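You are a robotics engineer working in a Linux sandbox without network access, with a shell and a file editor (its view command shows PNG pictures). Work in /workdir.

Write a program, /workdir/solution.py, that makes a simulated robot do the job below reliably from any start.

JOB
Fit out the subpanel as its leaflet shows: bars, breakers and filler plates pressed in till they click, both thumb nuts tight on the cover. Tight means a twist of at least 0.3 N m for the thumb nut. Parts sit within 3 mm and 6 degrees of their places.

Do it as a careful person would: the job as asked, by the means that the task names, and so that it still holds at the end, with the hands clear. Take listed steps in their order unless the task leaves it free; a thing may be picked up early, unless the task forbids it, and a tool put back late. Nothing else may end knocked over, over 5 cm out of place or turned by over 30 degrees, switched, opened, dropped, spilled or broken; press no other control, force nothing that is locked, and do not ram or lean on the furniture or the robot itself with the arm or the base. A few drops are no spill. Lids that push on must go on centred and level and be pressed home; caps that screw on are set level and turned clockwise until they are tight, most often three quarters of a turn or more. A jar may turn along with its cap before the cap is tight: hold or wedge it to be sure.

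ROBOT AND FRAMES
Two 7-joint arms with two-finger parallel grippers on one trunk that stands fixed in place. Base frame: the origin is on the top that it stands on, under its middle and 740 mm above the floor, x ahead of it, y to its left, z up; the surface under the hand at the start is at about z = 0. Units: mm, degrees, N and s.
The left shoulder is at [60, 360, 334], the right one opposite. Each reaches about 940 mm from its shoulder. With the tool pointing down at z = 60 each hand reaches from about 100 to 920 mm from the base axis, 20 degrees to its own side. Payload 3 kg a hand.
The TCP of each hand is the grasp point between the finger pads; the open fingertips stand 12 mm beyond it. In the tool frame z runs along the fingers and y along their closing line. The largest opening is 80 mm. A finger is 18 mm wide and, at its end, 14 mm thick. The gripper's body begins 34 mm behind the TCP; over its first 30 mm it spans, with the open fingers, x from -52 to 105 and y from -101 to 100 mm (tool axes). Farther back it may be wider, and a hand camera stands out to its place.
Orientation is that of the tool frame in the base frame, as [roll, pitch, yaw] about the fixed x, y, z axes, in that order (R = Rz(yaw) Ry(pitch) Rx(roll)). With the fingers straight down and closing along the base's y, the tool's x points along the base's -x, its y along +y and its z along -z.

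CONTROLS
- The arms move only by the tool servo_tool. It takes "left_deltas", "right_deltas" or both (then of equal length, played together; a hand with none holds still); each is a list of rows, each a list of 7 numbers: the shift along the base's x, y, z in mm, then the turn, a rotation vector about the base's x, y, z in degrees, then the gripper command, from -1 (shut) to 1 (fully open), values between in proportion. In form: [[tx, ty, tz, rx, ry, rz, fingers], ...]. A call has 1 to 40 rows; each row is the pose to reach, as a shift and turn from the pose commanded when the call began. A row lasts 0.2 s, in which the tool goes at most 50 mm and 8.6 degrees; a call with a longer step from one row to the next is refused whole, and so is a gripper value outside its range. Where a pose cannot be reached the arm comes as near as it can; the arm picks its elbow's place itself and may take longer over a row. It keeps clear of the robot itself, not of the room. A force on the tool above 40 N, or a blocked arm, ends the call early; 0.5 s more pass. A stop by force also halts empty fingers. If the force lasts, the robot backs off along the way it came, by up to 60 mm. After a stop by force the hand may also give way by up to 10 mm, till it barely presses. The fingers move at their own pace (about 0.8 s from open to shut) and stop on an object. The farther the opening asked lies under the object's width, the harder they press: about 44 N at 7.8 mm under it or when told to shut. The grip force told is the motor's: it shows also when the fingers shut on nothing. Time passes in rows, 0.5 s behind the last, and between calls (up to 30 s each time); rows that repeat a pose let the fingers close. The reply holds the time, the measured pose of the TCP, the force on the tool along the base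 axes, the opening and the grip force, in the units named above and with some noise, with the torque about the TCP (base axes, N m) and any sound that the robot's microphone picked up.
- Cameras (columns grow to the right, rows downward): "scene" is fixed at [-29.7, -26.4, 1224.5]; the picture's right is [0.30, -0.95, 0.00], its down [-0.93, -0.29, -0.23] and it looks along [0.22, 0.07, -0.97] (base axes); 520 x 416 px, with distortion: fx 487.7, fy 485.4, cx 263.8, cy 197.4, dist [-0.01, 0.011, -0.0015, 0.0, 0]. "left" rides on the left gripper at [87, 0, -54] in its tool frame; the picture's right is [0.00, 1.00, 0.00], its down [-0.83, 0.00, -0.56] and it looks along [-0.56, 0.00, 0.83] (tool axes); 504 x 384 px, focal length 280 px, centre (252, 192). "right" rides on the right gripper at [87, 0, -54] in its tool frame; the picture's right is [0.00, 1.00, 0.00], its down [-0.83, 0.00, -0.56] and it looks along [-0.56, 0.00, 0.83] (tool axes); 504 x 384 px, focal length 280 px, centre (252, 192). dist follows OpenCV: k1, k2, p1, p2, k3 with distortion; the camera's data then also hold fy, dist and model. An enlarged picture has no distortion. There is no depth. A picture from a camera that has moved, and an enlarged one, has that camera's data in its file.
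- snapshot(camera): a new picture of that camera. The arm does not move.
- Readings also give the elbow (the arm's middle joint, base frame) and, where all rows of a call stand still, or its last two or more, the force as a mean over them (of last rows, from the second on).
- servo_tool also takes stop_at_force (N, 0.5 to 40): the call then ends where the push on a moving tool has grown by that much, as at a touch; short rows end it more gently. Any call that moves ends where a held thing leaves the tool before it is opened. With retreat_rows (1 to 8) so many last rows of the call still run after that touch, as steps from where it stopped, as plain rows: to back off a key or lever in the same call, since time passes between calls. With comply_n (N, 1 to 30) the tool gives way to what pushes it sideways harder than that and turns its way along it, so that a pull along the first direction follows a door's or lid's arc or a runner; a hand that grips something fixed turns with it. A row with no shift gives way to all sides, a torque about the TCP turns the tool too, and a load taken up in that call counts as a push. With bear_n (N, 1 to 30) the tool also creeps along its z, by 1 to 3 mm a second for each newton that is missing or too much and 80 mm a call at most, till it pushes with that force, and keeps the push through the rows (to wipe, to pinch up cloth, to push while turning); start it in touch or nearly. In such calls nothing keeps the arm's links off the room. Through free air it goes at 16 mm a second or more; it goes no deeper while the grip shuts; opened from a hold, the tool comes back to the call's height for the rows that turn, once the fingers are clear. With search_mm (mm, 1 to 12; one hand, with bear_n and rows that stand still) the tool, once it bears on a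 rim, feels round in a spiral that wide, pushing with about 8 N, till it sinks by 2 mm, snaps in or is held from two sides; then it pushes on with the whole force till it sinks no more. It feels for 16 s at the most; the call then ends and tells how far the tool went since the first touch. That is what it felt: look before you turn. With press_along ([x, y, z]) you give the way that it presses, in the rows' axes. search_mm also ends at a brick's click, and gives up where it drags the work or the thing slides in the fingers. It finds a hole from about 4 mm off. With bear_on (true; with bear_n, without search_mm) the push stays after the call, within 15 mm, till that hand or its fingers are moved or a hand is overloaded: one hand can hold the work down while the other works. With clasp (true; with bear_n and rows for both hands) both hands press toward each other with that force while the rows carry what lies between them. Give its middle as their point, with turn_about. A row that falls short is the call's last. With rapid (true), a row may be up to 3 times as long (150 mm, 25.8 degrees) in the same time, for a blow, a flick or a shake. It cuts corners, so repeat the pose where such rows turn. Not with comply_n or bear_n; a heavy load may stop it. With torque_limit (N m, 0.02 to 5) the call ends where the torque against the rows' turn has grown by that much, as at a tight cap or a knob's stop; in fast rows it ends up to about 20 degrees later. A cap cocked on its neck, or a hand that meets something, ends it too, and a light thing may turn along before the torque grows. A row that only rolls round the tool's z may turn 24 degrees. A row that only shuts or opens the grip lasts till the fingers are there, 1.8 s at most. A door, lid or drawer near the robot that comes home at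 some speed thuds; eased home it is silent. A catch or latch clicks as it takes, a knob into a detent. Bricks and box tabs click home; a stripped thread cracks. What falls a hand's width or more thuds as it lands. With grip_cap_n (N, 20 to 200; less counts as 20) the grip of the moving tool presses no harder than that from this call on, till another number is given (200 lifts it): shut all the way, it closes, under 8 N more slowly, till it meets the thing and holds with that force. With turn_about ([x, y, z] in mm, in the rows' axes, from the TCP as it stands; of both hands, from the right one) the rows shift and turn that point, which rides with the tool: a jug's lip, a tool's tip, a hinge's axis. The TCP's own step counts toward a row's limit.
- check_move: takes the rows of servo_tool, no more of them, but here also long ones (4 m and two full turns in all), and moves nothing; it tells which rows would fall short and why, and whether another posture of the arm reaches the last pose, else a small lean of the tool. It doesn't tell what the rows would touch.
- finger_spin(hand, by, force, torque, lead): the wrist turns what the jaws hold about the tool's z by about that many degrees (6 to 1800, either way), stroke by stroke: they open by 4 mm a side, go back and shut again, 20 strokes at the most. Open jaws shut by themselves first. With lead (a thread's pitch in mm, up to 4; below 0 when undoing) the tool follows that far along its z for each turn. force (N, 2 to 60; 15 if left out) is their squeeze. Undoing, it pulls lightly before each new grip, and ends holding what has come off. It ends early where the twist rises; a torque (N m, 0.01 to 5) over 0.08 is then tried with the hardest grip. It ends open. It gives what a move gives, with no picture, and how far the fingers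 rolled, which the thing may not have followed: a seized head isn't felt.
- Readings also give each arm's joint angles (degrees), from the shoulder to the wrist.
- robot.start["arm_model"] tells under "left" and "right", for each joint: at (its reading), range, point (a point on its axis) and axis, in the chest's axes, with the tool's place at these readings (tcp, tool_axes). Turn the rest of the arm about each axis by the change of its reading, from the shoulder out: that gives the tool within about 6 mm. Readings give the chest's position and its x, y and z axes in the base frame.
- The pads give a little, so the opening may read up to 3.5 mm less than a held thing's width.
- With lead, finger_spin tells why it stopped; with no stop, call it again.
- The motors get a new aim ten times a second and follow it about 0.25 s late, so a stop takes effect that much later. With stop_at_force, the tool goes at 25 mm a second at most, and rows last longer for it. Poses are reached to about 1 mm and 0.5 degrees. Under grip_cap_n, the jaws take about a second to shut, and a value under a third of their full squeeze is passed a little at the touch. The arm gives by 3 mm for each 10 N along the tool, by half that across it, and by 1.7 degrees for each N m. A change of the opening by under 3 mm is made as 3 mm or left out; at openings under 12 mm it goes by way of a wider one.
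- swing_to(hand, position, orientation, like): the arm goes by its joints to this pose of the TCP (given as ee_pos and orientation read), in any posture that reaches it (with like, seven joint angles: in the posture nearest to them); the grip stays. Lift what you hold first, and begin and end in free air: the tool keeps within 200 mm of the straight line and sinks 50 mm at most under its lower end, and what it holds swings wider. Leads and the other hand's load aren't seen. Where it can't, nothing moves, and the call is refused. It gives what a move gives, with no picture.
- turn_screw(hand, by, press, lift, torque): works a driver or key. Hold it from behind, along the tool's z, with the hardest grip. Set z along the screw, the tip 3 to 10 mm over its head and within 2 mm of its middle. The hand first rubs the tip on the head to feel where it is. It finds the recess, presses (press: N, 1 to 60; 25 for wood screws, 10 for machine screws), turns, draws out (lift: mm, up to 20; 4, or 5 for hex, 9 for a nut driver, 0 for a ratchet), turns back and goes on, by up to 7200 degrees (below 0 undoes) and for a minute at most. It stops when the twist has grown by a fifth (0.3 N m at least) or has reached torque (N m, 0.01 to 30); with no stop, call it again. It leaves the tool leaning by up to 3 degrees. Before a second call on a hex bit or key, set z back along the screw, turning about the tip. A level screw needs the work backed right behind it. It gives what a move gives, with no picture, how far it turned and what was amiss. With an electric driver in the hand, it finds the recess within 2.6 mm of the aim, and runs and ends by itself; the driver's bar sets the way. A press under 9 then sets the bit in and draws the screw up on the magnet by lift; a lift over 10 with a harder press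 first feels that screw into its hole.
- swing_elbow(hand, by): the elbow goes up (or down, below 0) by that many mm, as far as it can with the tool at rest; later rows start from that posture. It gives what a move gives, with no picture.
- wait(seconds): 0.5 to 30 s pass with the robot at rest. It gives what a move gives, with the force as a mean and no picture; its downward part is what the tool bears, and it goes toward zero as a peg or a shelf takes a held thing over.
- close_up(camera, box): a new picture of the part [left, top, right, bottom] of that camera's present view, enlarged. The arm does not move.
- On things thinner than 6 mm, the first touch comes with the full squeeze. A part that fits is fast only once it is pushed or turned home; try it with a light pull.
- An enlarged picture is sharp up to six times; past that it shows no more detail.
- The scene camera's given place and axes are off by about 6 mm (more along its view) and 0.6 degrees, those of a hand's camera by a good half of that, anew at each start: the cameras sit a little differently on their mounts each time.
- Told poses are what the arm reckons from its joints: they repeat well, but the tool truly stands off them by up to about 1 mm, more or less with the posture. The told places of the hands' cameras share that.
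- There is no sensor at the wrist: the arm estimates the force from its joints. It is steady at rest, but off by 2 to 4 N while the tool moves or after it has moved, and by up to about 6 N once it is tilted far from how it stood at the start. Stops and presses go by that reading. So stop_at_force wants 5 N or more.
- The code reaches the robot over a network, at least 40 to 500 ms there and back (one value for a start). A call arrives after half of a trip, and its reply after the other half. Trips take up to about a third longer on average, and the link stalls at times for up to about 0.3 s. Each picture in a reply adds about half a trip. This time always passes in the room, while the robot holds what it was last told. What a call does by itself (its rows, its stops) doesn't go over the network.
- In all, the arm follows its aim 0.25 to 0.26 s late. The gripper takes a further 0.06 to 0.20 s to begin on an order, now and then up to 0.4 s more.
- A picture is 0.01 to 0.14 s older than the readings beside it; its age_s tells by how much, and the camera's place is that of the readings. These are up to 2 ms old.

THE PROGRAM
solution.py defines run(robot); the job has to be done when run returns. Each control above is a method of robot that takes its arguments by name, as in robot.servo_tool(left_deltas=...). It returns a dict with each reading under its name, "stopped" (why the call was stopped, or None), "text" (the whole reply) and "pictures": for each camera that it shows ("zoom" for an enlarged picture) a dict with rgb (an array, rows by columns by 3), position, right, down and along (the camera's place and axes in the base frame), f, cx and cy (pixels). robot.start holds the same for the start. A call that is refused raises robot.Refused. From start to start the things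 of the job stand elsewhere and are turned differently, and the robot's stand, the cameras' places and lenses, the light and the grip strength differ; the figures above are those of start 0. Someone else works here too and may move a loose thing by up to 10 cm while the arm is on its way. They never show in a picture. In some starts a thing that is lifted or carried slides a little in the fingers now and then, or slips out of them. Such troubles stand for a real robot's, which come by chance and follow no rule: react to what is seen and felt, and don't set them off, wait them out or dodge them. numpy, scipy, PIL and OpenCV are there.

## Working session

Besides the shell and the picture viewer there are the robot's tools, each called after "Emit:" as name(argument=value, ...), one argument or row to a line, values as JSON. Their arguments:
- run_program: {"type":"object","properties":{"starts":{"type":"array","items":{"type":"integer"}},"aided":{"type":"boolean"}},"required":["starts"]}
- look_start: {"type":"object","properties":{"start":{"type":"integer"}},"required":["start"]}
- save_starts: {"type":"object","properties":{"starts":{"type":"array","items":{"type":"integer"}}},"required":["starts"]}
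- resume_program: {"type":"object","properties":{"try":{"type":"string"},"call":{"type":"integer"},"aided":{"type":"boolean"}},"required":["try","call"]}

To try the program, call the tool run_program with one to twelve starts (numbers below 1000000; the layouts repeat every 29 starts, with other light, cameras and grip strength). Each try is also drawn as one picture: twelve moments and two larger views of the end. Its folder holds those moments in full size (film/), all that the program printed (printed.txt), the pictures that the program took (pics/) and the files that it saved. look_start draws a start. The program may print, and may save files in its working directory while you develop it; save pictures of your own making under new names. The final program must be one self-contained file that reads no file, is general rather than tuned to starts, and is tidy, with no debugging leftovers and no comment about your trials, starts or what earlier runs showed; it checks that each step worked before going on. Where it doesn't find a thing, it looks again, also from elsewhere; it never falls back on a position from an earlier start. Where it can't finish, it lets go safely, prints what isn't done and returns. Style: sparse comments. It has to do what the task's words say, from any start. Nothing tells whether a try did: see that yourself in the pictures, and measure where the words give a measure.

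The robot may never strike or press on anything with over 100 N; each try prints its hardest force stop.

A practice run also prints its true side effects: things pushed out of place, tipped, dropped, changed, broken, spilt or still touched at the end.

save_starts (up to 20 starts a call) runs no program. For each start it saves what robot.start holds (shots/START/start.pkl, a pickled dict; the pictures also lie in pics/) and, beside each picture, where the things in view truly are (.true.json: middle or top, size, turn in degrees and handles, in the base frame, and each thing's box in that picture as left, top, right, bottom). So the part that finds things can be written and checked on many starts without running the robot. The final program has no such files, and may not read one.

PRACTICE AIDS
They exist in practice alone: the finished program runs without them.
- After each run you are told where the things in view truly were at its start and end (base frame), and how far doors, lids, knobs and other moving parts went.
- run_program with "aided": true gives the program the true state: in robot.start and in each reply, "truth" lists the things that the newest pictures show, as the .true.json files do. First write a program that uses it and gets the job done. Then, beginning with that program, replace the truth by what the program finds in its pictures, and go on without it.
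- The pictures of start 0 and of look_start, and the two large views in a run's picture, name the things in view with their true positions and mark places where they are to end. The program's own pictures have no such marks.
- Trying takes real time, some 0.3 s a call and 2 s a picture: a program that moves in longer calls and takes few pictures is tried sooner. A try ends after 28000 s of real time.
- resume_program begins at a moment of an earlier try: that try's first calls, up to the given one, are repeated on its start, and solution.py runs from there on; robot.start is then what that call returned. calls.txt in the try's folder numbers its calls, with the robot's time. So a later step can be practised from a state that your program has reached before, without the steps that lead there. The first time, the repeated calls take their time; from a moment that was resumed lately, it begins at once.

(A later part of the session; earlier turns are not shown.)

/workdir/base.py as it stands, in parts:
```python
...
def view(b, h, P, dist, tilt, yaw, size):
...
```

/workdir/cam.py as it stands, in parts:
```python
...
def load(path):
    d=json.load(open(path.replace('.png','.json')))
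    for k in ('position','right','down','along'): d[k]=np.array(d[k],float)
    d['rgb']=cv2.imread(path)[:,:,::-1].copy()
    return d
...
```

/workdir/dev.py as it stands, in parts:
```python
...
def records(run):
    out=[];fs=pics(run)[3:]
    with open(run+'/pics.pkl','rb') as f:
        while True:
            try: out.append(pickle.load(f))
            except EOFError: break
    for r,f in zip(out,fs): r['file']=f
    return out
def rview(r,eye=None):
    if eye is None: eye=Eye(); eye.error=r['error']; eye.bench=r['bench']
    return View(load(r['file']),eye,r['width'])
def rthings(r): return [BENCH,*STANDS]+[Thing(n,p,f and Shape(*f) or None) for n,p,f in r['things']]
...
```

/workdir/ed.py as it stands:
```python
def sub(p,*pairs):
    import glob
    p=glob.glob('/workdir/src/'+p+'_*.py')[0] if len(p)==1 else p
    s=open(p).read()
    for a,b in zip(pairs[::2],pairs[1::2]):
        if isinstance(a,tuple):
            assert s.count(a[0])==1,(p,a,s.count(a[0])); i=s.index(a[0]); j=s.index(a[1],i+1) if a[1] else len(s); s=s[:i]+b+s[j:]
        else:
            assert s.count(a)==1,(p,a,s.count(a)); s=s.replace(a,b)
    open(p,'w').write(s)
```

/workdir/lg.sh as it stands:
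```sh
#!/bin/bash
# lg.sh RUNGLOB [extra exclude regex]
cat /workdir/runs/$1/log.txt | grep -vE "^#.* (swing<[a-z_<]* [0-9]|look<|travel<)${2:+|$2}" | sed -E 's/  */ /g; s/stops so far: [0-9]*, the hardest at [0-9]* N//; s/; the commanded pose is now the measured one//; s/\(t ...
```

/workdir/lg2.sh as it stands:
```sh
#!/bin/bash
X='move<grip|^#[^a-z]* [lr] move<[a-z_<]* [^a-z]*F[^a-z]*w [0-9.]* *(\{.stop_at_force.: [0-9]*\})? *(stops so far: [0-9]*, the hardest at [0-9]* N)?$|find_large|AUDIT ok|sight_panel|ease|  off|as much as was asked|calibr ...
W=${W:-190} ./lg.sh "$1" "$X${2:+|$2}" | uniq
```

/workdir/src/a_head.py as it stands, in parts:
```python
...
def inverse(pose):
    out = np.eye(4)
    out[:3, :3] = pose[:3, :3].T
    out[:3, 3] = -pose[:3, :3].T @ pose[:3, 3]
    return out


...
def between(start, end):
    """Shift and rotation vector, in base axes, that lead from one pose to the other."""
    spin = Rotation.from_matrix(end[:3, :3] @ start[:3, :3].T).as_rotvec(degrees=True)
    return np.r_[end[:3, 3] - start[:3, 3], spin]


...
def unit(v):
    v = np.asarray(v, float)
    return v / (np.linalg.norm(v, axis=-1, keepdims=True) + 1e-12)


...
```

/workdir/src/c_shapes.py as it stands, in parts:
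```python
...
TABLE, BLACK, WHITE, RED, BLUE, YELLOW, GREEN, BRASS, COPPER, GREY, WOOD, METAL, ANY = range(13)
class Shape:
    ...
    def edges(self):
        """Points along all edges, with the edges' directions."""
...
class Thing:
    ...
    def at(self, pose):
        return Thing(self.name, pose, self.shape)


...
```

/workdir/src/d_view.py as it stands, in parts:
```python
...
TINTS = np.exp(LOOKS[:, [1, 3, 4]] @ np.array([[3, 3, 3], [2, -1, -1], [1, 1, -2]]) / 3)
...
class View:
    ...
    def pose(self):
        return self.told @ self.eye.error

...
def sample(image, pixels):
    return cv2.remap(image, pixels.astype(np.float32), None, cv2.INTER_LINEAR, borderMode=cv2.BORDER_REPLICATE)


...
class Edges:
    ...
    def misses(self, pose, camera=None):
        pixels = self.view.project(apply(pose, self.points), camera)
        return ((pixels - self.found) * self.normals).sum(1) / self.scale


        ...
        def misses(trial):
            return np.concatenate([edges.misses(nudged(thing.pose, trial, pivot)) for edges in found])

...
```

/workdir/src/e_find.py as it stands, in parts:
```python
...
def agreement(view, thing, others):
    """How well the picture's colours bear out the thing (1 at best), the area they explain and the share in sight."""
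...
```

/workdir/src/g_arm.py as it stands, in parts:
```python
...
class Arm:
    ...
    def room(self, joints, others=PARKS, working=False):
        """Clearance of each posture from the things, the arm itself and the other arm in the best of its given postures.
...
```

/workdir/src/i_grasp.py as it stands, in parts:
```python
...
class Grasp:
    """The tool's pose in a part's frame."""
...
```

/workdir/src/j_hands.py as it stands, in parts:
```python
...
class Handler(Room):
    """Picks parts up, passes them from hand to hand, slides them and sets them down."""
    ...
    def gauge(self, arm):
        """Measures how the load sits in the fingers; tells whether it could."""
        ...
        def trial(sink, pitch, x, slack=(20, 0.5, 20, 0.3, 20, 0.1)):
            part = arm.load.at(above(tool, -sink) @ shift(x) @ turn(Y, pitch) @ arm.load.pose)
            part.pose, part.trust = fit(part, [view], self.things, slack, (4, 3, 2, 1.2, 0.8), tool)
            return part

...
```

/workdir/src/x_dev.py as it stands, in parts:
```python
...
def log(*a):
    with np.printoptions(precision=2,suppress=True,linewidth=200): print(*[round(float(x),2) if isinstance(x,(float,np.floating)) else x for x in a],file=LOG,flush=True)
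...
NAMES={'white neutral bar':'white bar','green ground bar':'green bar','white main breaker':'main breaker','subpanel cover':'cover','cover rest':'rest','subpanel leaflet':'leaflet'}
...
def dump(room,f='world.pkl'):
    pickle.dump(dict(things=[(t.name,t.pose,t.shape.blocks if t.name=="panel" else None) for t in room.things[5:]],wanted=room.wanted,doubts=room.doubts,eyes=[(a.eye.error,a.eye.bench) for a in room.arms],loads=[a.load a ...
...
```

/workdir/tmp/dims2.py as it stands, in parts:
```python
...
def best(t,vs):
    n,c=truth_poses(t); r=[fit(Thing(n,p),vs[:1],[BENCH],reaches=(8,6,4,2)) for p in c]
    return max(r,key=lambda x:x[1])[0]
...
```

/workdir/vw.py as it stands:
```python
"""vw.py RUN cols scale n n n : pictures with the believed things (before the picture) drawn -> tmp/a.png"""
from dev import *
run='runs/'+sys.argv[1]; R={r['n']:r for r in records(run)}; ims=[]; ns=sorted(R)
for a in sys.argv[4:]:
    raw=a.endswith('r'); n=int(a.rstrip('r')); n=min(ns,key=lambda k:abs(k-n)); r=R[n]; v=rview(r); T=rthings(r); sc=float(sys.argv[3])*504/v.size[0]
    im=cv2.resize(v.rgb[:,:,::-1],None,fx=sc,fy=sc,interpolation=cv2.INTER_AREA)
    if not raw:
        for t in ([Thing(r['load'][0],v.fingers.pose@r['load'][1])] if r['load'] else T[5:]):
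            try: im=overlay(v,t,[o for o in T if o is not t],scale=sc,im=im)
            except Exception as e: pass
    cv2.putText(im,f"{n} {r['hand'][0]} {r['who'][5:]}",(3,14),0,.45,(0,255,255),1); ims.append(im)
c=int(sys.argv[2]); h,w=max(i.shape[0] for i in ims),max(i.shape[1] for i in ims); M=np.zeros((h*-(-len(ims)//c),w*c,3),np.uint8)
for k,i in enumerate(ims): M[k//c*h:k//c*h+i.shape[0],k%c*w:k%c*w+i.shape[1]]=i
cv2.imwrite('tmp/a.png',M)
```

View /workdir/tmp/a.png

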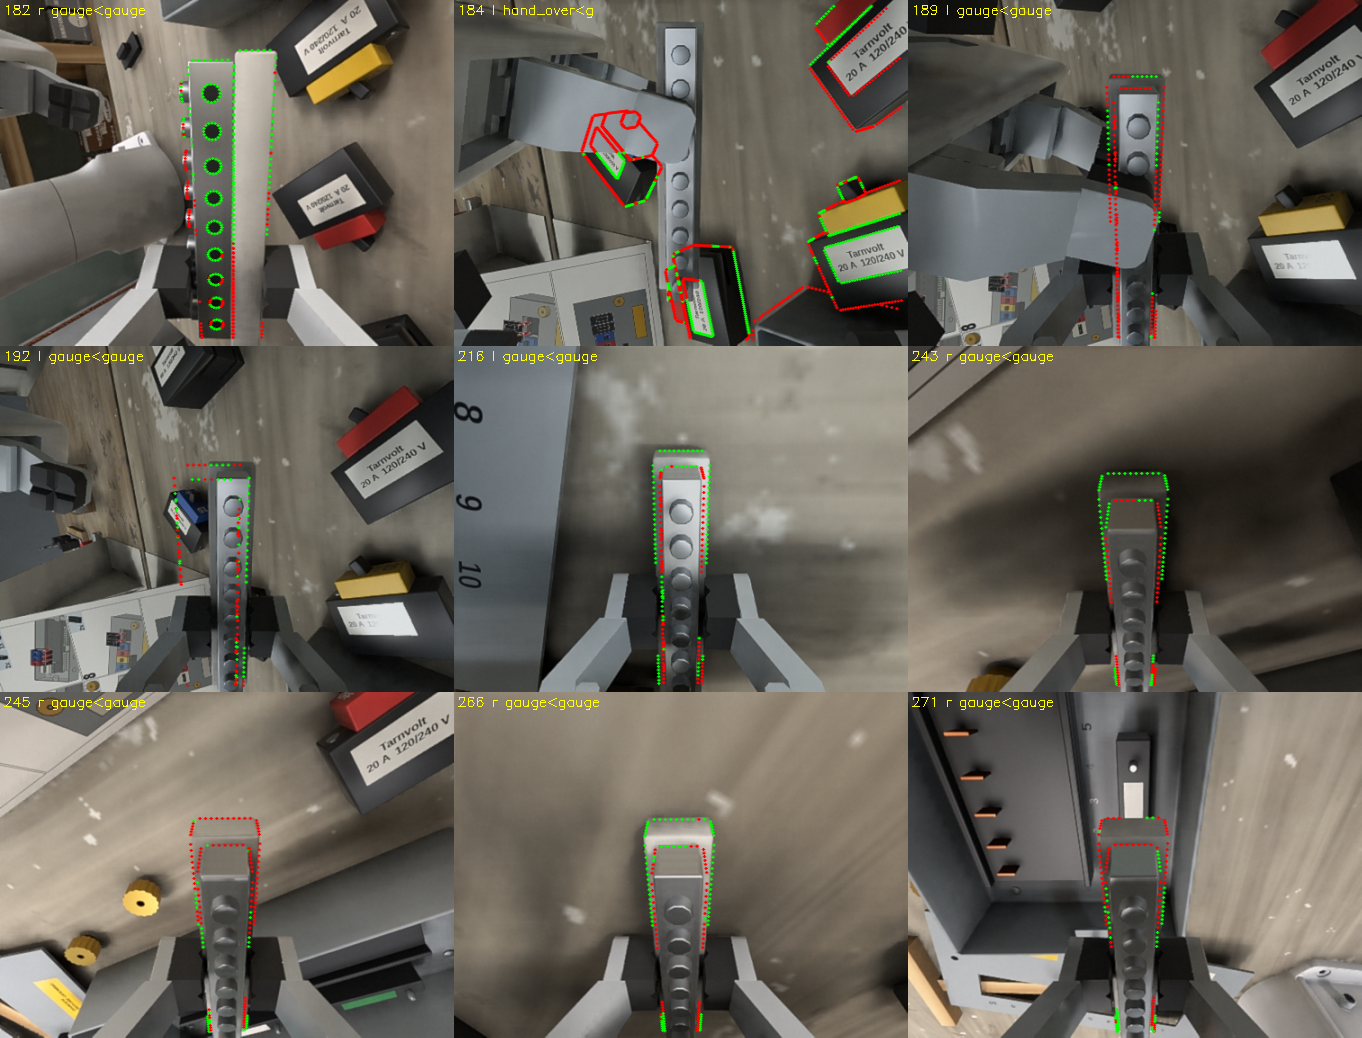

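```bash
cd /workdir; W=200 ./lg2.sh '024_start0' | awk '/put_in filler/{f=1} f' | grep -vE 'move<feel<(pick|set_down)|locate' | head -48; export OMP_NUM_THREADS=1; grep -E "^# (9[3-9][0-9]|10[0-2][0-9]) .*gauge" runs/024_start0/log.txt | cut -d' ' -f2 | tr '\n' ' '
```

```text
>> put_in filler plate call 929 t 2361.7
>> pick filler plate [457.47 -212.26 11. ] right 2.17 28 [0. 0. 23.] [-0. -0. -1.]
 gauge 0.5s True 0.8 1.0 [-2.29 0.03 24.88] [0.04 -0. -1. ]
# 943 r move<dip<__exit__ 2389.4 [455.8 -214.1 123.2] F [-0.4 0.3 -2. ] w 27.0 stops so far: 1
 gauge 0.2s True 1.0 1.0 [-2.39 0.04 24.9 ] [0.04 -0. -1. ]
>> seat filler plate right 1.44 [0. -1. -0.04]
 gauge 0.3s True 1.0 1.0 [-2.42 0.14 24.91] [0.04 -0. -1. ]
# 949 r move<feel<seat 2398.5 [351.6 107.4 157.8] F [-1.7 0.2 0. ] w 27.0 {'stop_at_force': 10.0} stops so far: 1
# 950 r move<feel<seat 2401.7 [351.8 106.5 99.2] F [-0.9 -0.2 0.6] w 27.0 {'stop_at_force': 10.0} stops so far: 1
 gauge 3.2s True 0.6 0.93 [-9.34 0.09 21.55] [0.04 -0. -1. ]
# 952 r move<dip<__exit__ 2407.3 [352.2 106.2 183. ] F [0. 0.4 0.1] w 27.0 stops so far: 1
SETBACK 952 the filler plate has slid in the fingers
>> set_down [480. -160. 0.] [0. 0. 1.]
 gauge 1.5s True 0.73 1.0 [-2.6 0.09 24.95] [0.05 -0. -1. ]
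 gauge 0.1s True 1.0 1.0 [-2.61 0.11 24.96] [0.05 -0. -1. ]
# 960 r move<set_down<g 2426.1 [480.6 -162.4 23.7] F [-0.3 0.1 -0.4] w 41.0 stops so far: 1
# 961 r move<dip<__exit__ 2428.7 [480.1 -163. 121.8] F [0.1 -0.7 -1.2] w 41.0 stops so far: 1
>> pick filler plate [270.1 -221.3 11. ] left 2.63 28 [0. 0. 23.] [-0. -0. -1.]
 gauge 0.1s True 1.0 1.0 [-0.52 0.02 23.07] [-0. 0. -1.]
# 978 l move<dip<__exit__ 2459.8 [270. -221.4 122.6] F [-1.1 1.9 -0.6] w 27.0 stops so far: 1
 gauge 0.2s True 1.0 1.0 [-0.29 0.03 23.09] [-0. 0. -1.]
>> seat filler plate left 1.97 [-0. 1. -0.]
 gauge 0.3s True 1.0 1.0 [-0.24 0.04 23.1 ] [-0. 0. -1.]
# 984 l move<feel<seat 2467.1 [353.1 107.6 155.2] F [1. 1.2 -0.6] w 27.0 {'stop_at_force': 10.0} stops so far: 1
# 985 l move<feel<seat 2470.3 [352.7 107.4 97.9] F [1.1 1.2 -1.4] w 27.0 {'stop_at_force': 10.0} stops so far: 1
 gauge 3.3s True 0.76 0.98 [-5.26 0.05 10.97] [0.73 0. -0.68]
# 987 l move<dip<__exit__ 2476.0 [352.3 107.5 181.6] F [1.9 2.2 -2.6] w 27.0 stops so far: 1
SETBACK 987 the filler plate has slid in the fingers
>> set_down [269.17 -120. 10.91] [0.98 0. 0.17]
 gauge 0.2s True 0.86 0.86 [-5.38 0.05 10.86] [0.73 0. -0.68]
 gauge 0.1s True 0.9 0.9 [-4.89 0.05 11.33] [0.73 -0. -0.68]
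# 995 l move<set_down<g 2491.2 [282.5 -120.1 24.6] F [0.6 0.9 -1.9] w 41.0 stops so far: 1
# 996 l move<dip<__exit__ 2493.6 [282.4 -119.6 118.2] F [0.5 2.2 -2. ] w 41.0 stops so far: 1
SETBACK 998 the filler plate lies differently
>> pick filler plate [265.23 -120.46 11. ] left 2.97 28 [0. 0. 23.] [-0. -0. -1.]
 gauge 0.1s True 1.0 1.0 [0.43 0.04 23.07] [0. 0. -1.]
# 1010 l move<dip<__exit__ 2518.8 [263.8 -120.1 123.6] F [0.1 2.6 -0.8] w 27.0 stops so far: 1
 gauge 0.1s True 1.0 1.0 [-0.04 0.07 23.05] [0. 0. -1.]
>> seat filler plate left 2.51 [0. -1. 0.]
 gauge 0.3s True 0.98 0.98 [-0.11 0.15 23.08] [-0. 0. -1.]
# 1016 l move<feel<seat 2527.5 [352.7 107.2 155.7] F [-0.3 2.7 -1.8] w 27.0 {'stop_at_force': 10.0} stops so far: 1
# 1017 l move<feel<seat 2530.7 [352.4 108.1 97.6] F [0. 0.5 -1.2] w 27.0 {'stop_at_force': 10.0} stops so far: 1
 gauge 3.2s True 0.6 0.72 [0.12 0.11 23.11] [-0. 0. -1.]
# 1019 l move<feel<seat 2535.7 [352.5 111.5 92.6] F [0.3 0.5 -0.8] w 27.0 {'stop_at_force': 15} stops so far: 1
# 1021 l move<bear<press_home 2542.4 [352.8 111.1 80.2] F [-8.1 5.9 30.7] w 27.0 {'bear_n': 30, 'press_along': [0, 0, -1]} heard: snap stops so far: 1
# 1025 l move<dip<__exit__ 2548.5 [352.1 111.7 180.5] F [-0.2 -0.1 -2.2] w 35.0 stops so far: 1
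>> put_in filler plate call 1025 t 2548.5
>> pick filler plate [480.15 -161.44 11. ] right 2.13 28 [0. 0. 23.] [-0. -0. -1.]
942 944 947 951 955 957 977 979 982 986 990 992 1009 1011 1014 1018 
```

```bash
cd /workdir && export OMP_NUM_THREADS=1; python3 vw.py 024_start0 3 0.8 942 947 951 982r 986r 992; W=200 ./lg.sh '024_start0' | grep -E "^# (93[6-9]|94[0-1]) "
```

```text
# 936 r move<grip<pick 2376.0 [457.4 -212. 123.2] F [0.7 0.5 0.1] w 79.8 stops so far: 1
# 938 r move<grip<pick 2378.1 [457.4 -212. 123.2] F [0.6 0.6 0. ] w 44.1 stops so far: 1
# 939 r move<feel<pick 2380.6 [457.5 -213.6 83. ] F [0.7 -0.3 0.3] w 44.1 {'stop_at_force': 10.0} stops so far: 1
# 940 r move<feel<pick 2384.6 [457. -213.7 23.3] F [-0.3 1. 1. ] w 44.1 {'stop_at_force': 10.0} stops so far: 1
# 941 r move<grip<seize 2386.0 [457. -213.7 23.3] F [-0.4 1. 1.1] w 27.0 stops so far: 1
```

View /workdir/tmp/a.png

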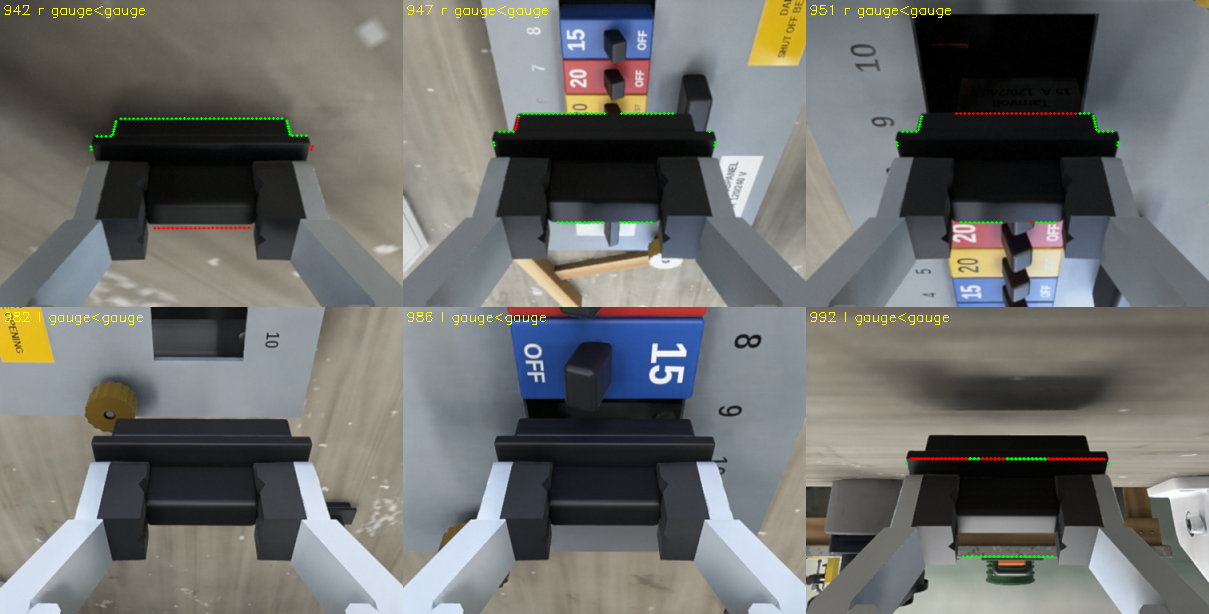

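```bash
cd /workdir && export OMP_NUM_THREADS=1; cat tmp/ds.py | head -8; cat > tmp/g1.py <<'EOF'
"""gauge replay: g1.py RUNGLOB... ; prints sequences whose error vs truth is large"""
from ds import *
from multiprocessing import Pool
class FA:
    def __init__(s,r): s.load=Thing(*r['load']); s.grasp=Grasp(inverse(s.load.pose),r['width']+1); s.other=None; s.seen=None
    def set(s,r): s.v=rview(r); s.pose=s.v.fingers.pose; s.width=r['width']
    held=property(lambda s:s.load.at(s.pose@s.load.pose))
    def look(s,*a): return s.v
def seqs(run):
    R={r['n']:r for r in records(run)}; out=[]; cur={}; fresh={}
    for l in open(run+'/log.txt'):
        w=l.split()
        if l.startswith('#') and 'seize' in w[3] and 'close_up' not in l: fresh[w[2]]=True
        if l.startswith('#') and 'gauge' in w[3] and 'close_up' in l and int(w[1]) in R:
            if fresh.pop(w[2],0): cur[w[2]]=[]; out.append((run,cur[w[2]]))
            if w[2] in cur: cur[w[2]].append(R[int(w[1])])
    return out
def work(a):
    run,rs=a; arm=FA(rs[0]); room=Handler.__new__(Handler); res=[]
    for r in rs:
        arm.set(r); room.things=rthings(r); t=time.process_time()
        sure=room.gauge(arm); h=arm.held
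        c=[(np.linalg.norm(h.middle-t['centre']),k) for k,t in enumerate(r['truth']) if NAMES.get(t['name'],t['name'])==h.name]
        if not c: continue
        tr=r['truth'][min(c)[1]]; R=arm.pose[:3,:3]
        res.append((r['n'],sure,(h.middle-tr['centre'])@R,np.degrees(np.arccos(np.clip(h.pose[2,2],-1,1)))-tr['tilt'],(tr['centre']-arm.pose[:3,3])@R,arm.load.trust,time.process_time()-t))
    return run,arm.load.name,res
if __name__=='__main__':
    S=sum([seqs(r) for a in sys.argv[1:] for r in sorted(glob.glob('/workdir/runs/'+a))],[])
    with Pool(2) as p: out=p.map(work,S,1)
    pickle.dump(out,open('/workdir/tmp/g1.pkl','wb'))
    for kind in ('bar','breaker','plate','nut','cover'):
        E=[x for _,n,res in out if n.endswith(kind) for x in res]
        if E:
            e=np.array([[*np.abs(x[2]),abs(x[3])] for x in E]); print(kind,len(E),'unsure',sum(not x[1] for x in E),'med',np.median(e,0),'p95',np.percentile(e,95,0),'bad',(e.max(1)>3.5).sum(),'trust',np.percentile([x[5] for x in E],[0,5,50]),'cpu %.1f'%np.mean([x[6] for x in E]))
    k=0
    for run,name,res in out:
        bad=[x for x in res if not x[1] or max(*np.abs(x[2]),abs(x[3]))>3.5]
        if bad and (k:=k+1)<=int(os.environ.get('N',12)): x=bad[0]; print(run[-11:],name,[int(y[0]) for y in bad],x[1],x[2].round(1),round(x[3]),round(x[5],2))
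    if os.environ.get('SL'):
        for run,name,res in out:
            for a,b in zip(res,res[1:]):
                if np.linalg.norm(a[4]-b[4])>2.5: print('SLIDE',run[-11:],name,b[0],(b[4]-a[4]).round(1),'err',b[2].round(1),round(b[3]))
EOF
time SL=1 python3 tmp/g1.py '024*'
```

```text
import sys; sys.path.insert(0,'/workdir')
from dev import *
def dataset(pat='runs/017*'):
    """zoom/hover records with spot and kind"""
    out=[]
    for run in sorted(glob.glob('/workdir/'+pat)):
        R={r['n']:r for r in records(run)}
        for n,h,l in after(run,'^(ZOOM|HOVER)'):
bar 86 unsure 2 med [1.54 0.62 1.85 2.  ] p95 [12.    1.54 20.78 18.54] bad 45 trust [1. 1. 1.] cpu 0.8
breaker 150 unsure 0 med [0.92 0.63 1.37 0.19] p95 [1.96 1.54 2.53 1.58] bad 0 trust [1. 1. 1.] cpu 0.4
plate 62 unsure 0 med [0.68 0.47 1.06 1.12] p95 [ 6.63  1.19  7.57 36.45] bad 16 trust [1. 1. 1.] cpu 0.6
nut 33 unsure 1 med [0.62 0.38 0.56 0.  ] p95 [1.8  0.93 1.23 1.37] bad 0 trust [1. 1. 1.] cpu 0.3
cover 12 unsure 0 med [0.22 0.26 0.29 0.16] p95 [0.7  0.63 0.83 0.93] bad 0 trust [1. 1. 1.] cpu 0.3
/024_start0 thumb nut [859] False [-1.7 -0.2 -0.5] 0 1.0
/024_start0 filler plate [951] True [-8.7  0.9 -1.5] -2 1.0
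/024_start0 filler plate [986, 990, 992] True [ 3.1  0.8 -7.7] 47 1.0
024_start13 white bar [189, 192, 198, 200] True [ 11.   -4.2 -29.3] -1 1.0
024_start13 white bar [216, 218, 221, 223] True [-4.   0.4  6.6] 10 1.0
024_start13 white bar [245, 248] False [-0.4 -0.6  0.1] 1 1.0
024_start13 white bar [271, 274, 276] True [10.6  0.8  4. ] 12 1.0
024_start13 white bar [295, 298, 300] True [-0.2  0.9  0. ] 8 1.0
024_start13 white bar [324, 327, 329] True [-1.5 -0.4  3.9] -1 1.0
024_start13 white bar [354, 356, 361, 363] True [-2.1  1.2 -6.3] 20 1.0
024_start13 white bar [397, 399, 403, 405] True [-13.1   0.2   9.6] 6 1.0
024_start13 white bar [424, 426, 429, 431] True [-5.2  0.3  5.9] 10 1.0
SLIDE /024_start0 red breaker 335 [ 3.5 -1.2  4.6] err [-1.8 -0.3  2.4] -1
SLIDE /024_start0 blue breaker 414 [-2.8 -0.7  0.9] err [0.  1.  1.3] 0
SLIDE /024_start4 white bar 318 [ 0.8 -1.1  2.8] err [-3.4  0.5  6.7] 3
SLIDE /024_start4 main breaker 408 [ 2.7 -1.5 -0.6] err [-2.   1.1  2.4] 2
SLIDE /024_start4 blue breaker 617 [ 2.6 -0.9  2.3] err [-0.6  1.6 -0. ] -3
SLIDE /024_start4 blue breaker 669 [ 2.1 -1.4 -0.3] err [-1.6  0.6  2.5] 0
SLIDE /024_start4 yellow breaker 723 [ 3.2 -0.2  3.1] err [-0.7  1.   2.3] 1
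SLIDE /024_start4 red breaker 833 [ 3.8 -0.3  5.5] err [-1.2  1.1  2.2] -2
SLIDE /024_start4 filler plate 1147 [-0.1  0.2  2.6] err [-0.7  1.1  2. ] -2
real	1m37.095s
user	3m5.769s
sys	0m3.113s
```

```bash
cd /workdir && export OMP_NUM_THREADS=1; python3 - <<'EOF'
from ed import sub
sub('d',
'''    """Looks for each visible change of paint within `reach` mm of where the model has it."""''',
'''    """Looks for each visible change of paint, and from nearby for each crease, within `reach` mm of where the model has it."""''',
'''    keep = ((paint_a != paint_b) & ((hit_a == 0)''',
'''    crease = (np.abs(depth_a + depth_b - 2 * distance) > 0.2) & near
    keep = (((paint_a != paint_b) | crease) & ((hit_a == 0)''',
'''    distance = np.linalg.norm(points - origin, axis=1)
''','''    distance, near = np.linalg.norm(points - origin, axis=1), np.linalg.norm(thing.middle - origin) < NEAR
''',
('''    profile = sum(sample''','''    best = (response'''),
'''    strips = [sample(view.smooth, lines + k * tangents[:, None]) / view.eye.bench for k in (-1.5, 0, 1.5)]
    profile = sum(strips) / 3
    slope = np.gradient(profile, 0.5, axis=1)
    response = np.einsum("nkc,nc->nk", slope, unit(TINTS[paint_b] - TINTS[paint_a]))
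    vague = (np.maximum(paint_a, paint_b) >= METAL) | (np.minimum(paint_a, paint_b) == TABLE) & np.isin(paint_a + paint_b, (BRASS, GREY))
    vague |= near & ((paint_a == BLACK) == (paint_b == BLACK))
    response[vague] = np.linalg.norm(slope[vague], axis=2)
    if near:
        response = (response - np.linalg.norm(strips[2] - strips[0], axis=2) / 3) / np.minimum(1, 0.2 + profile.mean(2))
''',
'''NEUTRAL = np.array([-0.06, -0.11])
''','''NEUTRAL = np.array([-0.06, -0.11])
NEAR = 150.0
''')
sub('j','''            arm.load.pose = inverse(tool) @ best.pose
''','''            arm.load.pose = inverse(tool) @ best.pose
        arm.load.trust = best.trust
''')
EOF
time python3 tmp/g1.py '024*'
```

```text
bar 86 unsure 0 med [0.51 0.58 0.35 0.82] p95 [1.4  1.2  1.28 2.91] bad 3 trust [0.57 0.72 0.81] cpu 0.6
breaker 150 unsure 0 med [1.05 0.62 1.45 0.25] p95 [1.98 1.55 2.71 1.64] bad 0 trust [0.73 0.77 0.89] cpu 0.6
plate 62 unsure 0 med [0.98 0.48 0.57 0.37] p95 [ 2.78  1.16  2.17 19.45] bad 11 trust [0.61 0.66 0.82] cpu 0.8
nut 33 unsure 1 med [0.64 0.36 0.59 0.  ] p95 [1.81 0.94 1.24 1.37] bad 0 trust [0.   0.74 0.92] cpu 0.3
cover 12 unsure 0 med [0.31 0.25 0.26 0.37] p95 [1.89 0.68 0.89 1.05] bad 0 trust [0.8  0.84 0.89] cpu 0.2
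/024_start0 thumb nut [859] False [-1.7 -0.2 -0.5] 0 0.0
/024_start0 filler plate [947, 951, 955] True [-1.6  0.5  1.4] 9 0.82
/024_start0 filler plate [986, 990, 992] True [-0.8  0.8  1.6] 6 0.93
024_start13 white bar [356, 361, 363] True [1.2 0.6 0.4] 4 0.72
/024_start4 filler plate [1147] True [-1.1  1.1  2.2] -5 0.85
/024_start4 filler plate [1202, 1204, 1207, 1211] True [-9.2  0.5  7.2] 3 0.94
real	1m45.975s
user	3m26.296s
sys	0m3.208s
```

```bash
cd /workdir && export OMP_NUM_THREADS=1; python3 vw.py 024_start4 2 1.3 1202 1147 1144 1204r; cp tmp/a.png tmp/b.png; cat tmp/dims.py | head -30
```

```text
import sys; sys.path.insert(0,'.')
from dev import *
def fitdims(make,d0,sets,eyes,slack=RESTING,name='x',cam=(10,10,10,1,1,1),reaches=(6,4,3,2,1.5,1,1,1)):
    """sets: list of (pose, views)"""
    keys=list(d0); d=np.array([d0[k] for k in keys],float); poses=[s[0] for s in sets]
    for it,reach in enumerate(reaches):
        sh=make(**dict(zip(keys,d)))
        F=[]
        for i,(p,(_,vs)) in enumerate(zip(poses,sets)):
            for v in vs:
                e=find_edges(v,Thing(name,p,sh),[BENCH],reach)
                fr=(e.points[:,None]-sh.middles)/sh.halves
                on=(abs(abs(fr)-1)<1e-6)|(sh.halves<.3)&(abs(fr)<1e-6)
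                rad=abs((fr**2*sh.round).sum(2)-1)<1e-6
                ok=(abs(fr)<1+1e-6).all(2)&(np.where(sh.round.any(1),rad&(on&~sh.round).any(2),on.sum(2)>=2))
                b=ok.argmax(1); F.append((i,e,b,fr[np.arange(len(b)),b]))
        n=len(d); m=6*len(poses); piv=[apply(p,sh.middle) for p in poses]
        def misses(t):
            s=make(**dict(zip(keys,d+t[:n]))); out=[]
            for i,e,b,fr in F:
                e.points=s.middles[b]+fr*s.halves[b]; k=eyes.index(e.view.eye)
                out.append(e.misses(nudged(poses[i],t[n+6*i:n+6*i+6],piv[i]),e.view.told@stepped(e.view.eye.error,t[n+m+6*k:n+m+6*k+6])))
            return np.concatenate(out)
        w=np.concatenate([f[1].weight for f in F])
        t=robust_solve(misses,np.zeros(n+m+6*len(eyes)),w,reach/4,np.r_[[.01 if it<2 else 3]*n,list(slack)*len(poses),list(cam)*len(eyes)])
        r=misses(t); d=d+t[:n]; poses=[nudged(p,t[n+6*i:n+6*i+6],piv[i]) for i,p in enumerate(poses)]
        for k,e in enumerate(eyes): e.error=stepped(e.error,t[n+m+6*k:n+m+6*k+6])
    print(name,'median',np.median(abs(r[w>.3])).round(3),{k:round(float(x),2) for k,x in zip(keys,d)})
    return make(**dict(zip(keys,d))),poses
def mk_panel(W,H,rim,px,ry,rw,pz,rz,fz,pitch,sy,sh,sz,hx,hy,hz,hl,hw,ll,lw,sw):
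```

View /workdir/tmp/b.png

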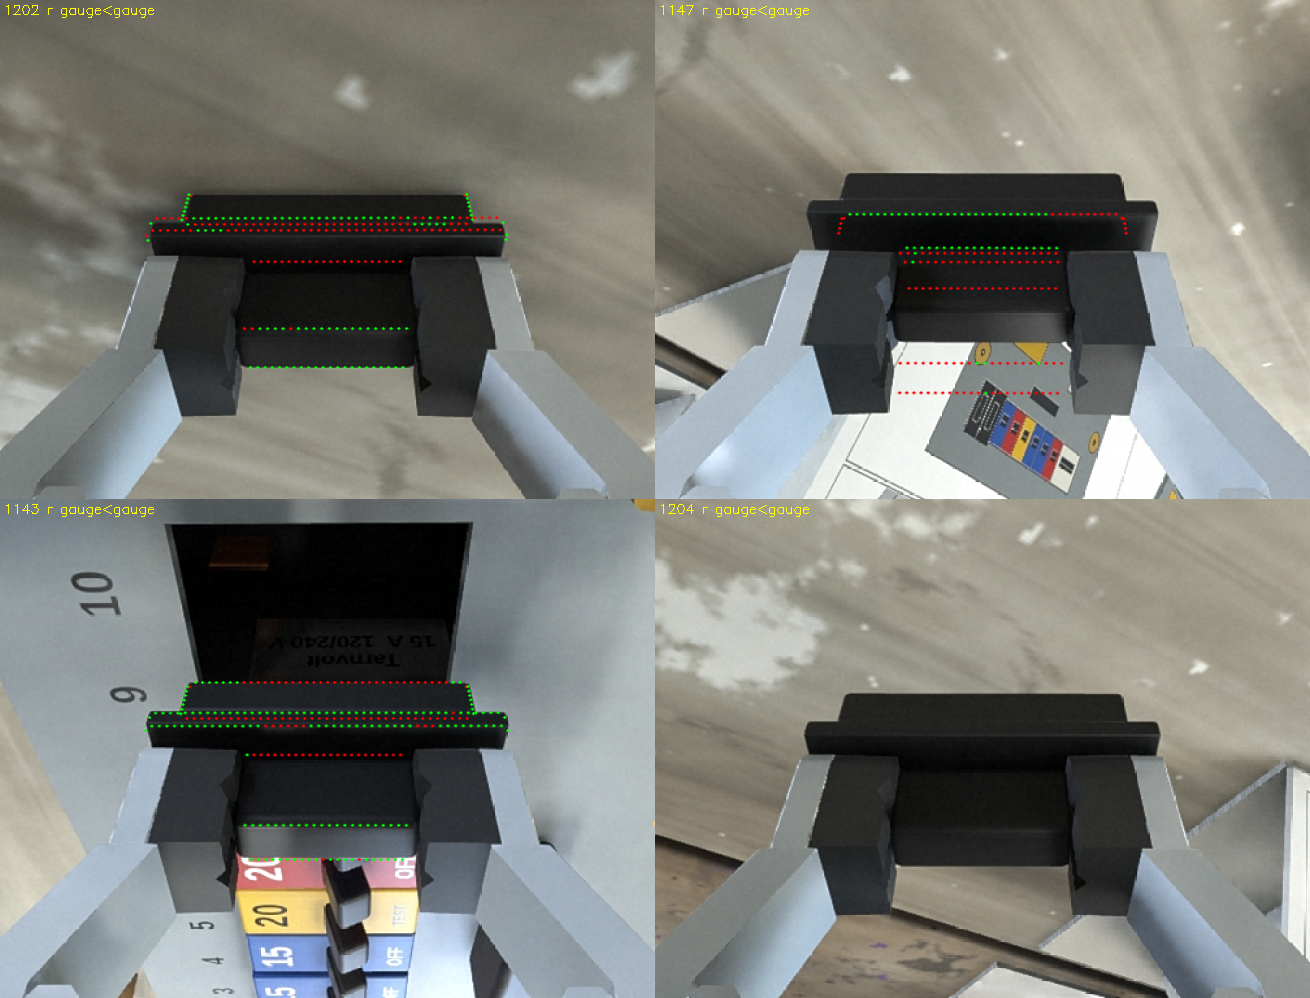

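```bash
cd /workdir && export OMP_NUM_THREADS=1; python3 - <<'EOF'
from ed import sub
sub('d',
'''        share = np.mean((np.abs(misses(step)) < tolerance) & (weight > 0.1))
''','''        normals = np.concatenate([edges.normals for edges in found])
        rarity = (normals @ np.linalg.inv(normals.T @ normals + (5 + 0.05 * len(normals)) * np.eye(2)) * normals).sum(1)
        share = np.average((np.abs(misses(step)) < tolerance) & (weight > 0.1), weights=rarity)
''')
sub('j',
('''        trials = [trial(0, 0, 0, (1''','''        if best.trust > 0.55:'''),
'''        def merit(part):
            step = between(inverse(arm.load.pose), inverse(part.pose) @ tool)
            return part.trust + agreement(view, part, self.things)[0] / 2 - np.sqrt(np.linalg.norm(step / (1, 1, 1, 2, 2, 2))) / 25

        best = trial(0, 0, 0, (1, 0.5, 0.3, 0.3, 0.1, 0.1))
        if best.trust < 0.75:
            slides = (*itertools.product((0, 7), (0, -10, 10, -20, 20), (0,)), (0, 0, -5), (0, 0, 5), (-7, 0, 0))
            best = max([best] + [trial(*slide) for slide in slides], key=merit)
''')
EOF
time python3 tmp/g1.py '024*' '021*' '016*'
```

```text
Traceback (most recent call last):
  File "/workdir/tmp/g1.py", line 29, in <module>
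    S=sum([seqs(r) for a in sys.argv[1:] for r in sorted(glob.glob('/workdir/runs/'+a))],[])
           ~~~~^^^
  File "/workdir/tmp/g1.py", line 10, in seqs
    R={r['n']:r for r in records(run)}; out=[]; cur={}; fresh={}
                         ~~~~~~~^^^^^
  File "/workdir/dev.py", line 44, in records
    with open(run+'/pics.pkl','rb') as f:
         ~~~~^^^^^^^^^^^^^^^^^^^^^^
FileNotFoundError: [Errno 2] No such file or directory: '/workdir/runs/016_start0/pics.pkl'

real	0m0.724s
user	0m0.585s
sys	0m0.092s
```

```bash
cd /workdir && export OMP_NUM_THREADS=1; time python3 tmp/g1.py '024*'
```

```text
bar 86 unsure 0 med [0.49 0.59 0.36 0.74] p95 [2.05 1.2  1.16 2.59] bad 2 trust [0.59 0.74 0.82] cpu 0.3
breaker 150 unsure 0 med [1.05 0.62 1.62 0.27] p95 [2.18 1.55 2.89 1.96] bad 0 trust [0.76 0.77 0.88] cpu 0.3
plate 62 unsure 0 med [0.76 0.5  0.51 0.2 ] p95 [1.73 1.17 2.13 2.94] bad 3 trust [0.66 0.73 0.84] cpu 0.3
nut 33 unsure 1 med [0.64 0.36 0.59 0.  ] p95 [1.81 0.94 1.24 1.37] bad 0 trust [0.   0.7  0.93] cpu 0.1
cover 12 unsure 0 med [0.31 0.25 0.26 0.37] p95 [1.89 0.68 0.89 1.05] bad 0 trust [0.76 0.79 0.87] cpu 0.1
/024_start0 thumb nut [859] False [-1.7 -0.2 -0.5] 0 0.0
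024_start13 white bar [327, 329] True [-2.5  0.4 -0.2] 4 0.81
/024_start4 filler plate [1147] True [-1.1  1.1  2.2] -4 0.88
/024_start4 filler plate [1265, 1267] True [-1.4  0.3  2.4] 5 0.8
real	0m50.428s
user	1m35.930s
sys	0m1.935s
```

```bash
cd /workdir && export OMP_NUM_THREADS=1; cat > at.sh <<'EOF'
#!/bin/bash
# at.sh RUN from to : log lines between two call numbers
awk -v a=$2 -v b=$3 '/^#/{n=$2} n>=a-1&&n<=b' /workdir/runs/$1/log.txt | grep -vE "^#.* (travel<|move<grip)${4:+|$4}" | sed -E 's/  */ /g; s/stops so far: [0-9]*(, the hardest at [0-9]* N)?//; s/; the commanded pose is now the measured one//; s/\(the readings are from after the stop\)//; s/\[ /[/g; s/\{.stop_at_force.: ([0-9]*)[.0]*\}/s\1/' | cut -c1-${W:-220}
EOF
chmod +x at.sh; ./at.sh 024_start0 243 247; echo; ./at.sh 024_start0 712 717; echo; ./at.sh 024_start0 849 861 swing; python3 vw.py 024_start0 2 0.8 859 854
```

```text
# 242 r move<feel<pick 415.2 [480.9 -296.7 85.2] F [0.8 -0.8 -0.9] w 61.9 s10
# 243 r move<feel<pick 419.2 [480.2 -296.7 25.7] F [0.2 0. 1.2] w 61.9 s10
# 244 r move<feel<pick 420.4 [476.2 -298. 24.8] F [0.7 -1.1 0.9] w 61.9 s10
# 247 r move<dip<__exit__ 427.0 [476. -299.1 125. ] F [1.2 0. -1.7] w 61.9 
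SETBACK 247 the main breaker was missed
>> take_stock [452.56 -308.12] ['main breaker']

# 713 l look<confirm<pick close_up
# 715 l move<feel<pick 1323.1 [258.3 590.7 86.3] F [-0.5 2.7 -2.2] w 30.0 s10
# 716 l move<feel<pick 1324.7 [258.2 590.3 72. ] F [1.8 1.6 -1.5] w 30.0 s10  stopped in row 6 (left hand): the arm was blocked (arm near the robot's body)
# 717 l move<dip<__exit__ 1326.6 [258.5 591.1 126.5] F [-0.4 2.8 -1. ] w 30.0 
SETBACK 717 the cover was missed

# 848 r move<dip<__exit__ 1966.9 [304.8 350.6 181.3] F [-1. 0.1 -0.6] w 41.0 
>> put_in thumb nut call 848 t 1966.9
>> pick thumb nut [216.14 133.63 9. ] right 7.82 26.6 [-0.8 0. 17.92] [0.26 -0. -0.97]
# 853 r look<confirm<pick close_up
 locate 1.4s ['thumb nut'] [216.14 133.63 9. ] -> thumb nut [215.45 134.64 9. ] z [0. -0. 1.] x [1. -0.09 -0. ] 0.33
# 855 r move<feel<pick 1981.0 [213.4 134.9 78.4] F [-0.3 -0.2 -0.1] w 42.9 s10 
# 856 r move<feel<pick 1985.0 [212.8 134.1 17.8] F [-0.8 -0.4 0. ] w 42.9 s10 
# 857 r move<feel<pick 1985.9 [214.4 134.4 18.1] F [-0.4 -0.3 0.4] w 42.9 s10 
# 859 r look<gauge<gauge close_up
 gauge 1.0s False 0.0 0.0 [-0.8 -0. 17.92] [0.26 -0. -0.97]
# 861 r move<dip<__exit__ 1992.1 [214.1 134.2 117.5] F [-0.7 0.9 -0.9] w 42.9 
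SETBACK 861 the thumb nut was missed
>> take_stock [215.45 134.64] ['thumb nut']
```

View /workdir/tmp/a.png

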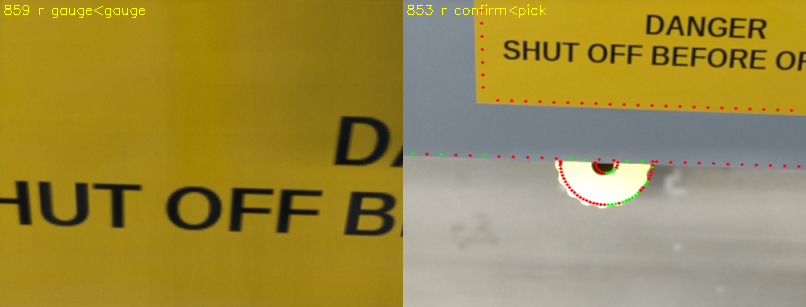

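```bash
cd /workdir && export OMP_NUM_THREADS=1; grep -E "^# 245 " runs/024_start0/log.txt | cut -c1-150; ./at.sh 024_start0 249 265 'swing|look' | grep -E "locate|pick m|gauge|left the" | cut -c1-200;  ./at.sh 024_start0 705 709 | head -5; echo; W=330 ./at.sh 024_start4 978 986 'look'; echo;  W=330 ./at.sh 024_start4 1062 1068 'look'; W=330 ./at.sh 024_start4 1109 1110 'look'; W=330 ./at.sh 024_start4 1177 1180 'look'
```

```text
# 245 r move<grip<seize 422.1 [ 476.3 -298.    24.8] F [ 0.6 -1.   0.9] w 0.0 
 locate 0.8s ['main breaker'] [353.63 -262.91 15. ] -> main breaker [363.77 -271.93 25.25] z [0.91 0.41 -0. ] x [0. -0. 1.] 0.82
 locate 0.7s ['main breaker'] [622.78 -243.65 15. ] -> None
>> pick main breaker [363.77 -271.93 25.25] right 9.04 46 [32.05 0. 59.85] [-0.71 -0. -0.71]
 locate 0.7s ['main breaker'] [363.77 -271.93 25.25] -> main breaker [363.4 -272.09 25.25] z [0.91 0.4 -0. ] x [0. -0. 1.] 0.88
 gauge 0.2s True 0.96 0.96 [32.72 -0.07 59.6 ] [-0.71 -0. -0.71]
# 264 r move<dip<__exit__ 449.5 [386.6 -261.7 108.9] F [1. -0.2 -0.3] w 0.0 stopped in row 5 (right hand): the held thing left the tool
# 704 r move<dip<__exit__ 1303.0 [352.7 136.2 173.8] F [0.3 -0.8 -1.3] w 53.6 
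>> put_in cover call 704 t 1303.0
>> pick cover [276.56 600.94 22.42] left 4.57 14 [0. -21. 17.] [-0. -0. -1.]
# 705 r swing<travel<park 1305.7 [543.6 -87.7 510.9] F [0.5 -1.8 -2.1] w 53.6 
# 706 r swing<travel<park 1308.0 [381.4 -359.2 777.3] F [0.7 -0.3 -0.7] w 53.6 

 gauge 0.2s True 0.85 0.85 [-0.32 -20.9 18.69] [0.26 0. -0.97]
# 979 l move<dip<__exit__ 1862.3 [420.2 454.3 132.1] F [-1.2 1. -7.1] w 14.0 
 gauge 0.2s True 0.87 0.87 [-0.34 -20.95 18.62] [0.26 0. -0.97]
>> seat cover left 3.12 [0. -0.97 0.26]
# 981 l swing<travel<hover 1865.9 [420. 454.3 202. ] F [-1.4 2.3 -4.9] w 14.0 
# 982 l swing<travel<hover 1869.2 [379.8 -172.8 473.7] F [-1. -0.8 -5.1] w 14.0 
# 983 l swing<travel<hover REFUSED swing_to was refused: it found no way there; nothing moved [-19.5, -12.7, 74.9, 108.6, 6.5, 51.1, -105.6] [-48.7, 51.4, 92.7, 151.3, -69.6, 43.2, -171.3] [1.5, -35.0, -0.7, 90.0, -0.5, 100.0, 0.4]
# 984 l move<travel<hover 1870.7 [400.1 -172.6 502.6] F [-0.9 -0.4 -6.1] w 14.0 
# 985 l swing<travel<hover REFUSED swing_to was refused: it found no way there; nothing moved [-24.4, -7.7, 79.6, 102.6, 1.1, 55.0, -104.4] [-48.7, 51.4, 92.7, 151.3, -69.6, 43.2, -171.3] [1.5, -35.0, -0.7, 90.0, -0.5, 100.0, 0.4]
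SETBACK 985 the left arm found no way
>> seat cover left 6.13 [0. -0.97 0.26]
# 986 l swing<travel<hover REFUSED swing_to was refused: it found no way there; nothing moved [-24.4, -7.7, 79.6, 102.6, 1.1, 55.0, -104.4] [-50.9, 35.6, 94.8, 153.3, -54.7, 30.2, -180.0] [1.5, -35.0, -0.7, 90.0, -0.5, 100.0, 0.4]

# 1062 l move<set_down<g 2549.0 [242.9 -283. 18. ] F [-0.6 -0.3 -1.1] w 40.0 
# 1063 l move<dip<__exit__ 2551.6 [242.7 -282.6 119.1] F [-2. -0.1 -1.5] w 40.0 
 locate 0.4s ['thumb nut'] [240. -280. 9.] -> thumb nut [239.25 -281.13 9. ] z [0. -0. 1.] x [0.5 -0.87 -0. ] 0.85
>> pick thumb nut [239.25 -281.13 9. ] left 2.58 26.6 [0. 0. 16.] [-0. -0. -1.]
# 1066 l swing<travel<hover REFUSED swing_to was refused: it found no way there; nothing moved [60.0, 51.7, 13.3, 71.3, 8.5, 81.4, 37.5] [64.1, 36.4, 11.4, 100.1, -9.7, 44.4, 20.3] [-0.1, -35.0, 0.1, 90.1, 0.1, 100.0, 0.1]
# 1067 l move<travel<hover 2557.2 [263.1 -282.8 148.9] F [-2. 0.7 -1.6] w 79.9 
# 1068 l swing<travel<hover REFUSED swing_to was refused: it found no way there; nothing moved [58.9, 51.2, 13.1, 67.5, 8.2, 86.0, 37.1] [64.1, 36.4, 11.4, 100.1, -9.7, 44.4, 20.3] [-0.1, -35.0, 0.1, 90.1, 0.1, 100.0, 0.1]
SETBACK 1068 the left arm found no way
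>> pick thumb nut [239.25 -281.13 9. ] left 2.63 26.6 [0. 0. 16.] [-0. -0. -1.]
# 1108 l move<dip<__exit__ 2883.8 [83. -189.4 123.2] F [-1.1 0.6 -3.4] w 9.2 
 gauge 0.2s True 0.95 0.95 [0.02 0.1 23.12] [-0. 0. -1.]
>> set_down [240. -280. 0.] [0. 0. 1.]
NOROUTE right [-53.3, -15.1, -1.5, 125.2, -0.4, 69.9, 0.3] [0.0, -35.0, 0.0, 90.0, 0.0, 100.0, 0.0] [54.3, 22.9, 32.6, 126.8, -21.1, 35.5, 6.7]
SETBACK 1109 no clear way for the right arm
>> set_down [240. -280. 0.] [0. 0. 1.]
NOROUTE right [-53.3, -15.1, -1.5, 125.2, -0.4, 69.9, 0.3] [0.0, -35.0, 0.0, 90.0, 0.0, 100.0, 0.0] [54.3, 22.9, 32.6, 126.8, -21.1, 35.5, 6.7]
SETBACK 1109 no clear way for the right arm
>> set_down [500. -260. 0.] [0. 0. 1.]
# 1110 l swing<travel<hover 2898.7 [228.7 -56.9 319.3] F [-0.4 -1. -3.3] w 9.2 
# 1176 r move<dip<__exit__ 3020.4 [352.5 -90.7 182.8] F [-0.5 -0.6 0.9] w 27.2 
SETBACK 1176 the filler plate has slid in the fingers
>> set_down [500. -260. 0.] [0. 0. 1.]
# 1177 r swing<travel<hover 3027.0 [215.1 60.6 241.3] F [0.8 -0.5 2.1] w 27.2 
# 1178 r swing<travel<hover REFUSED swing_to was refused: it found no way there; nothing moved [-30.7, 16.6, 94.6, 133.6, 6.4, 62.9, -118.2] [7.7, 23.2, 2.6, 117.5, 5.2, 75.1, 7.4] [0.2, -34.8, -0.1, 89.7, 0.0, 100.3, 0.0]
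# 1179 r move<travel<hover 3028.6 [235.6 60.6 272.1] F [1.3 0.1 -0.3] w 27.2 
# 1180 r swing<travel<hover REFUSED swing_to was refused: it found no way there; nothing moved [-35.2, 18.1, 98.0, 129.7, 4.4, 68.2, -117.4] [7.7, 23.2, 2.6, 117.5, 5.2, 75.1, 7.4] [0.2, -34.8, -0.2, 89.7, 0.0, 100.3, 0.0]
SETBACK 1180 the right arm found no way
>> set_down [540. -340. 0.] [0. 0. 1.]
```

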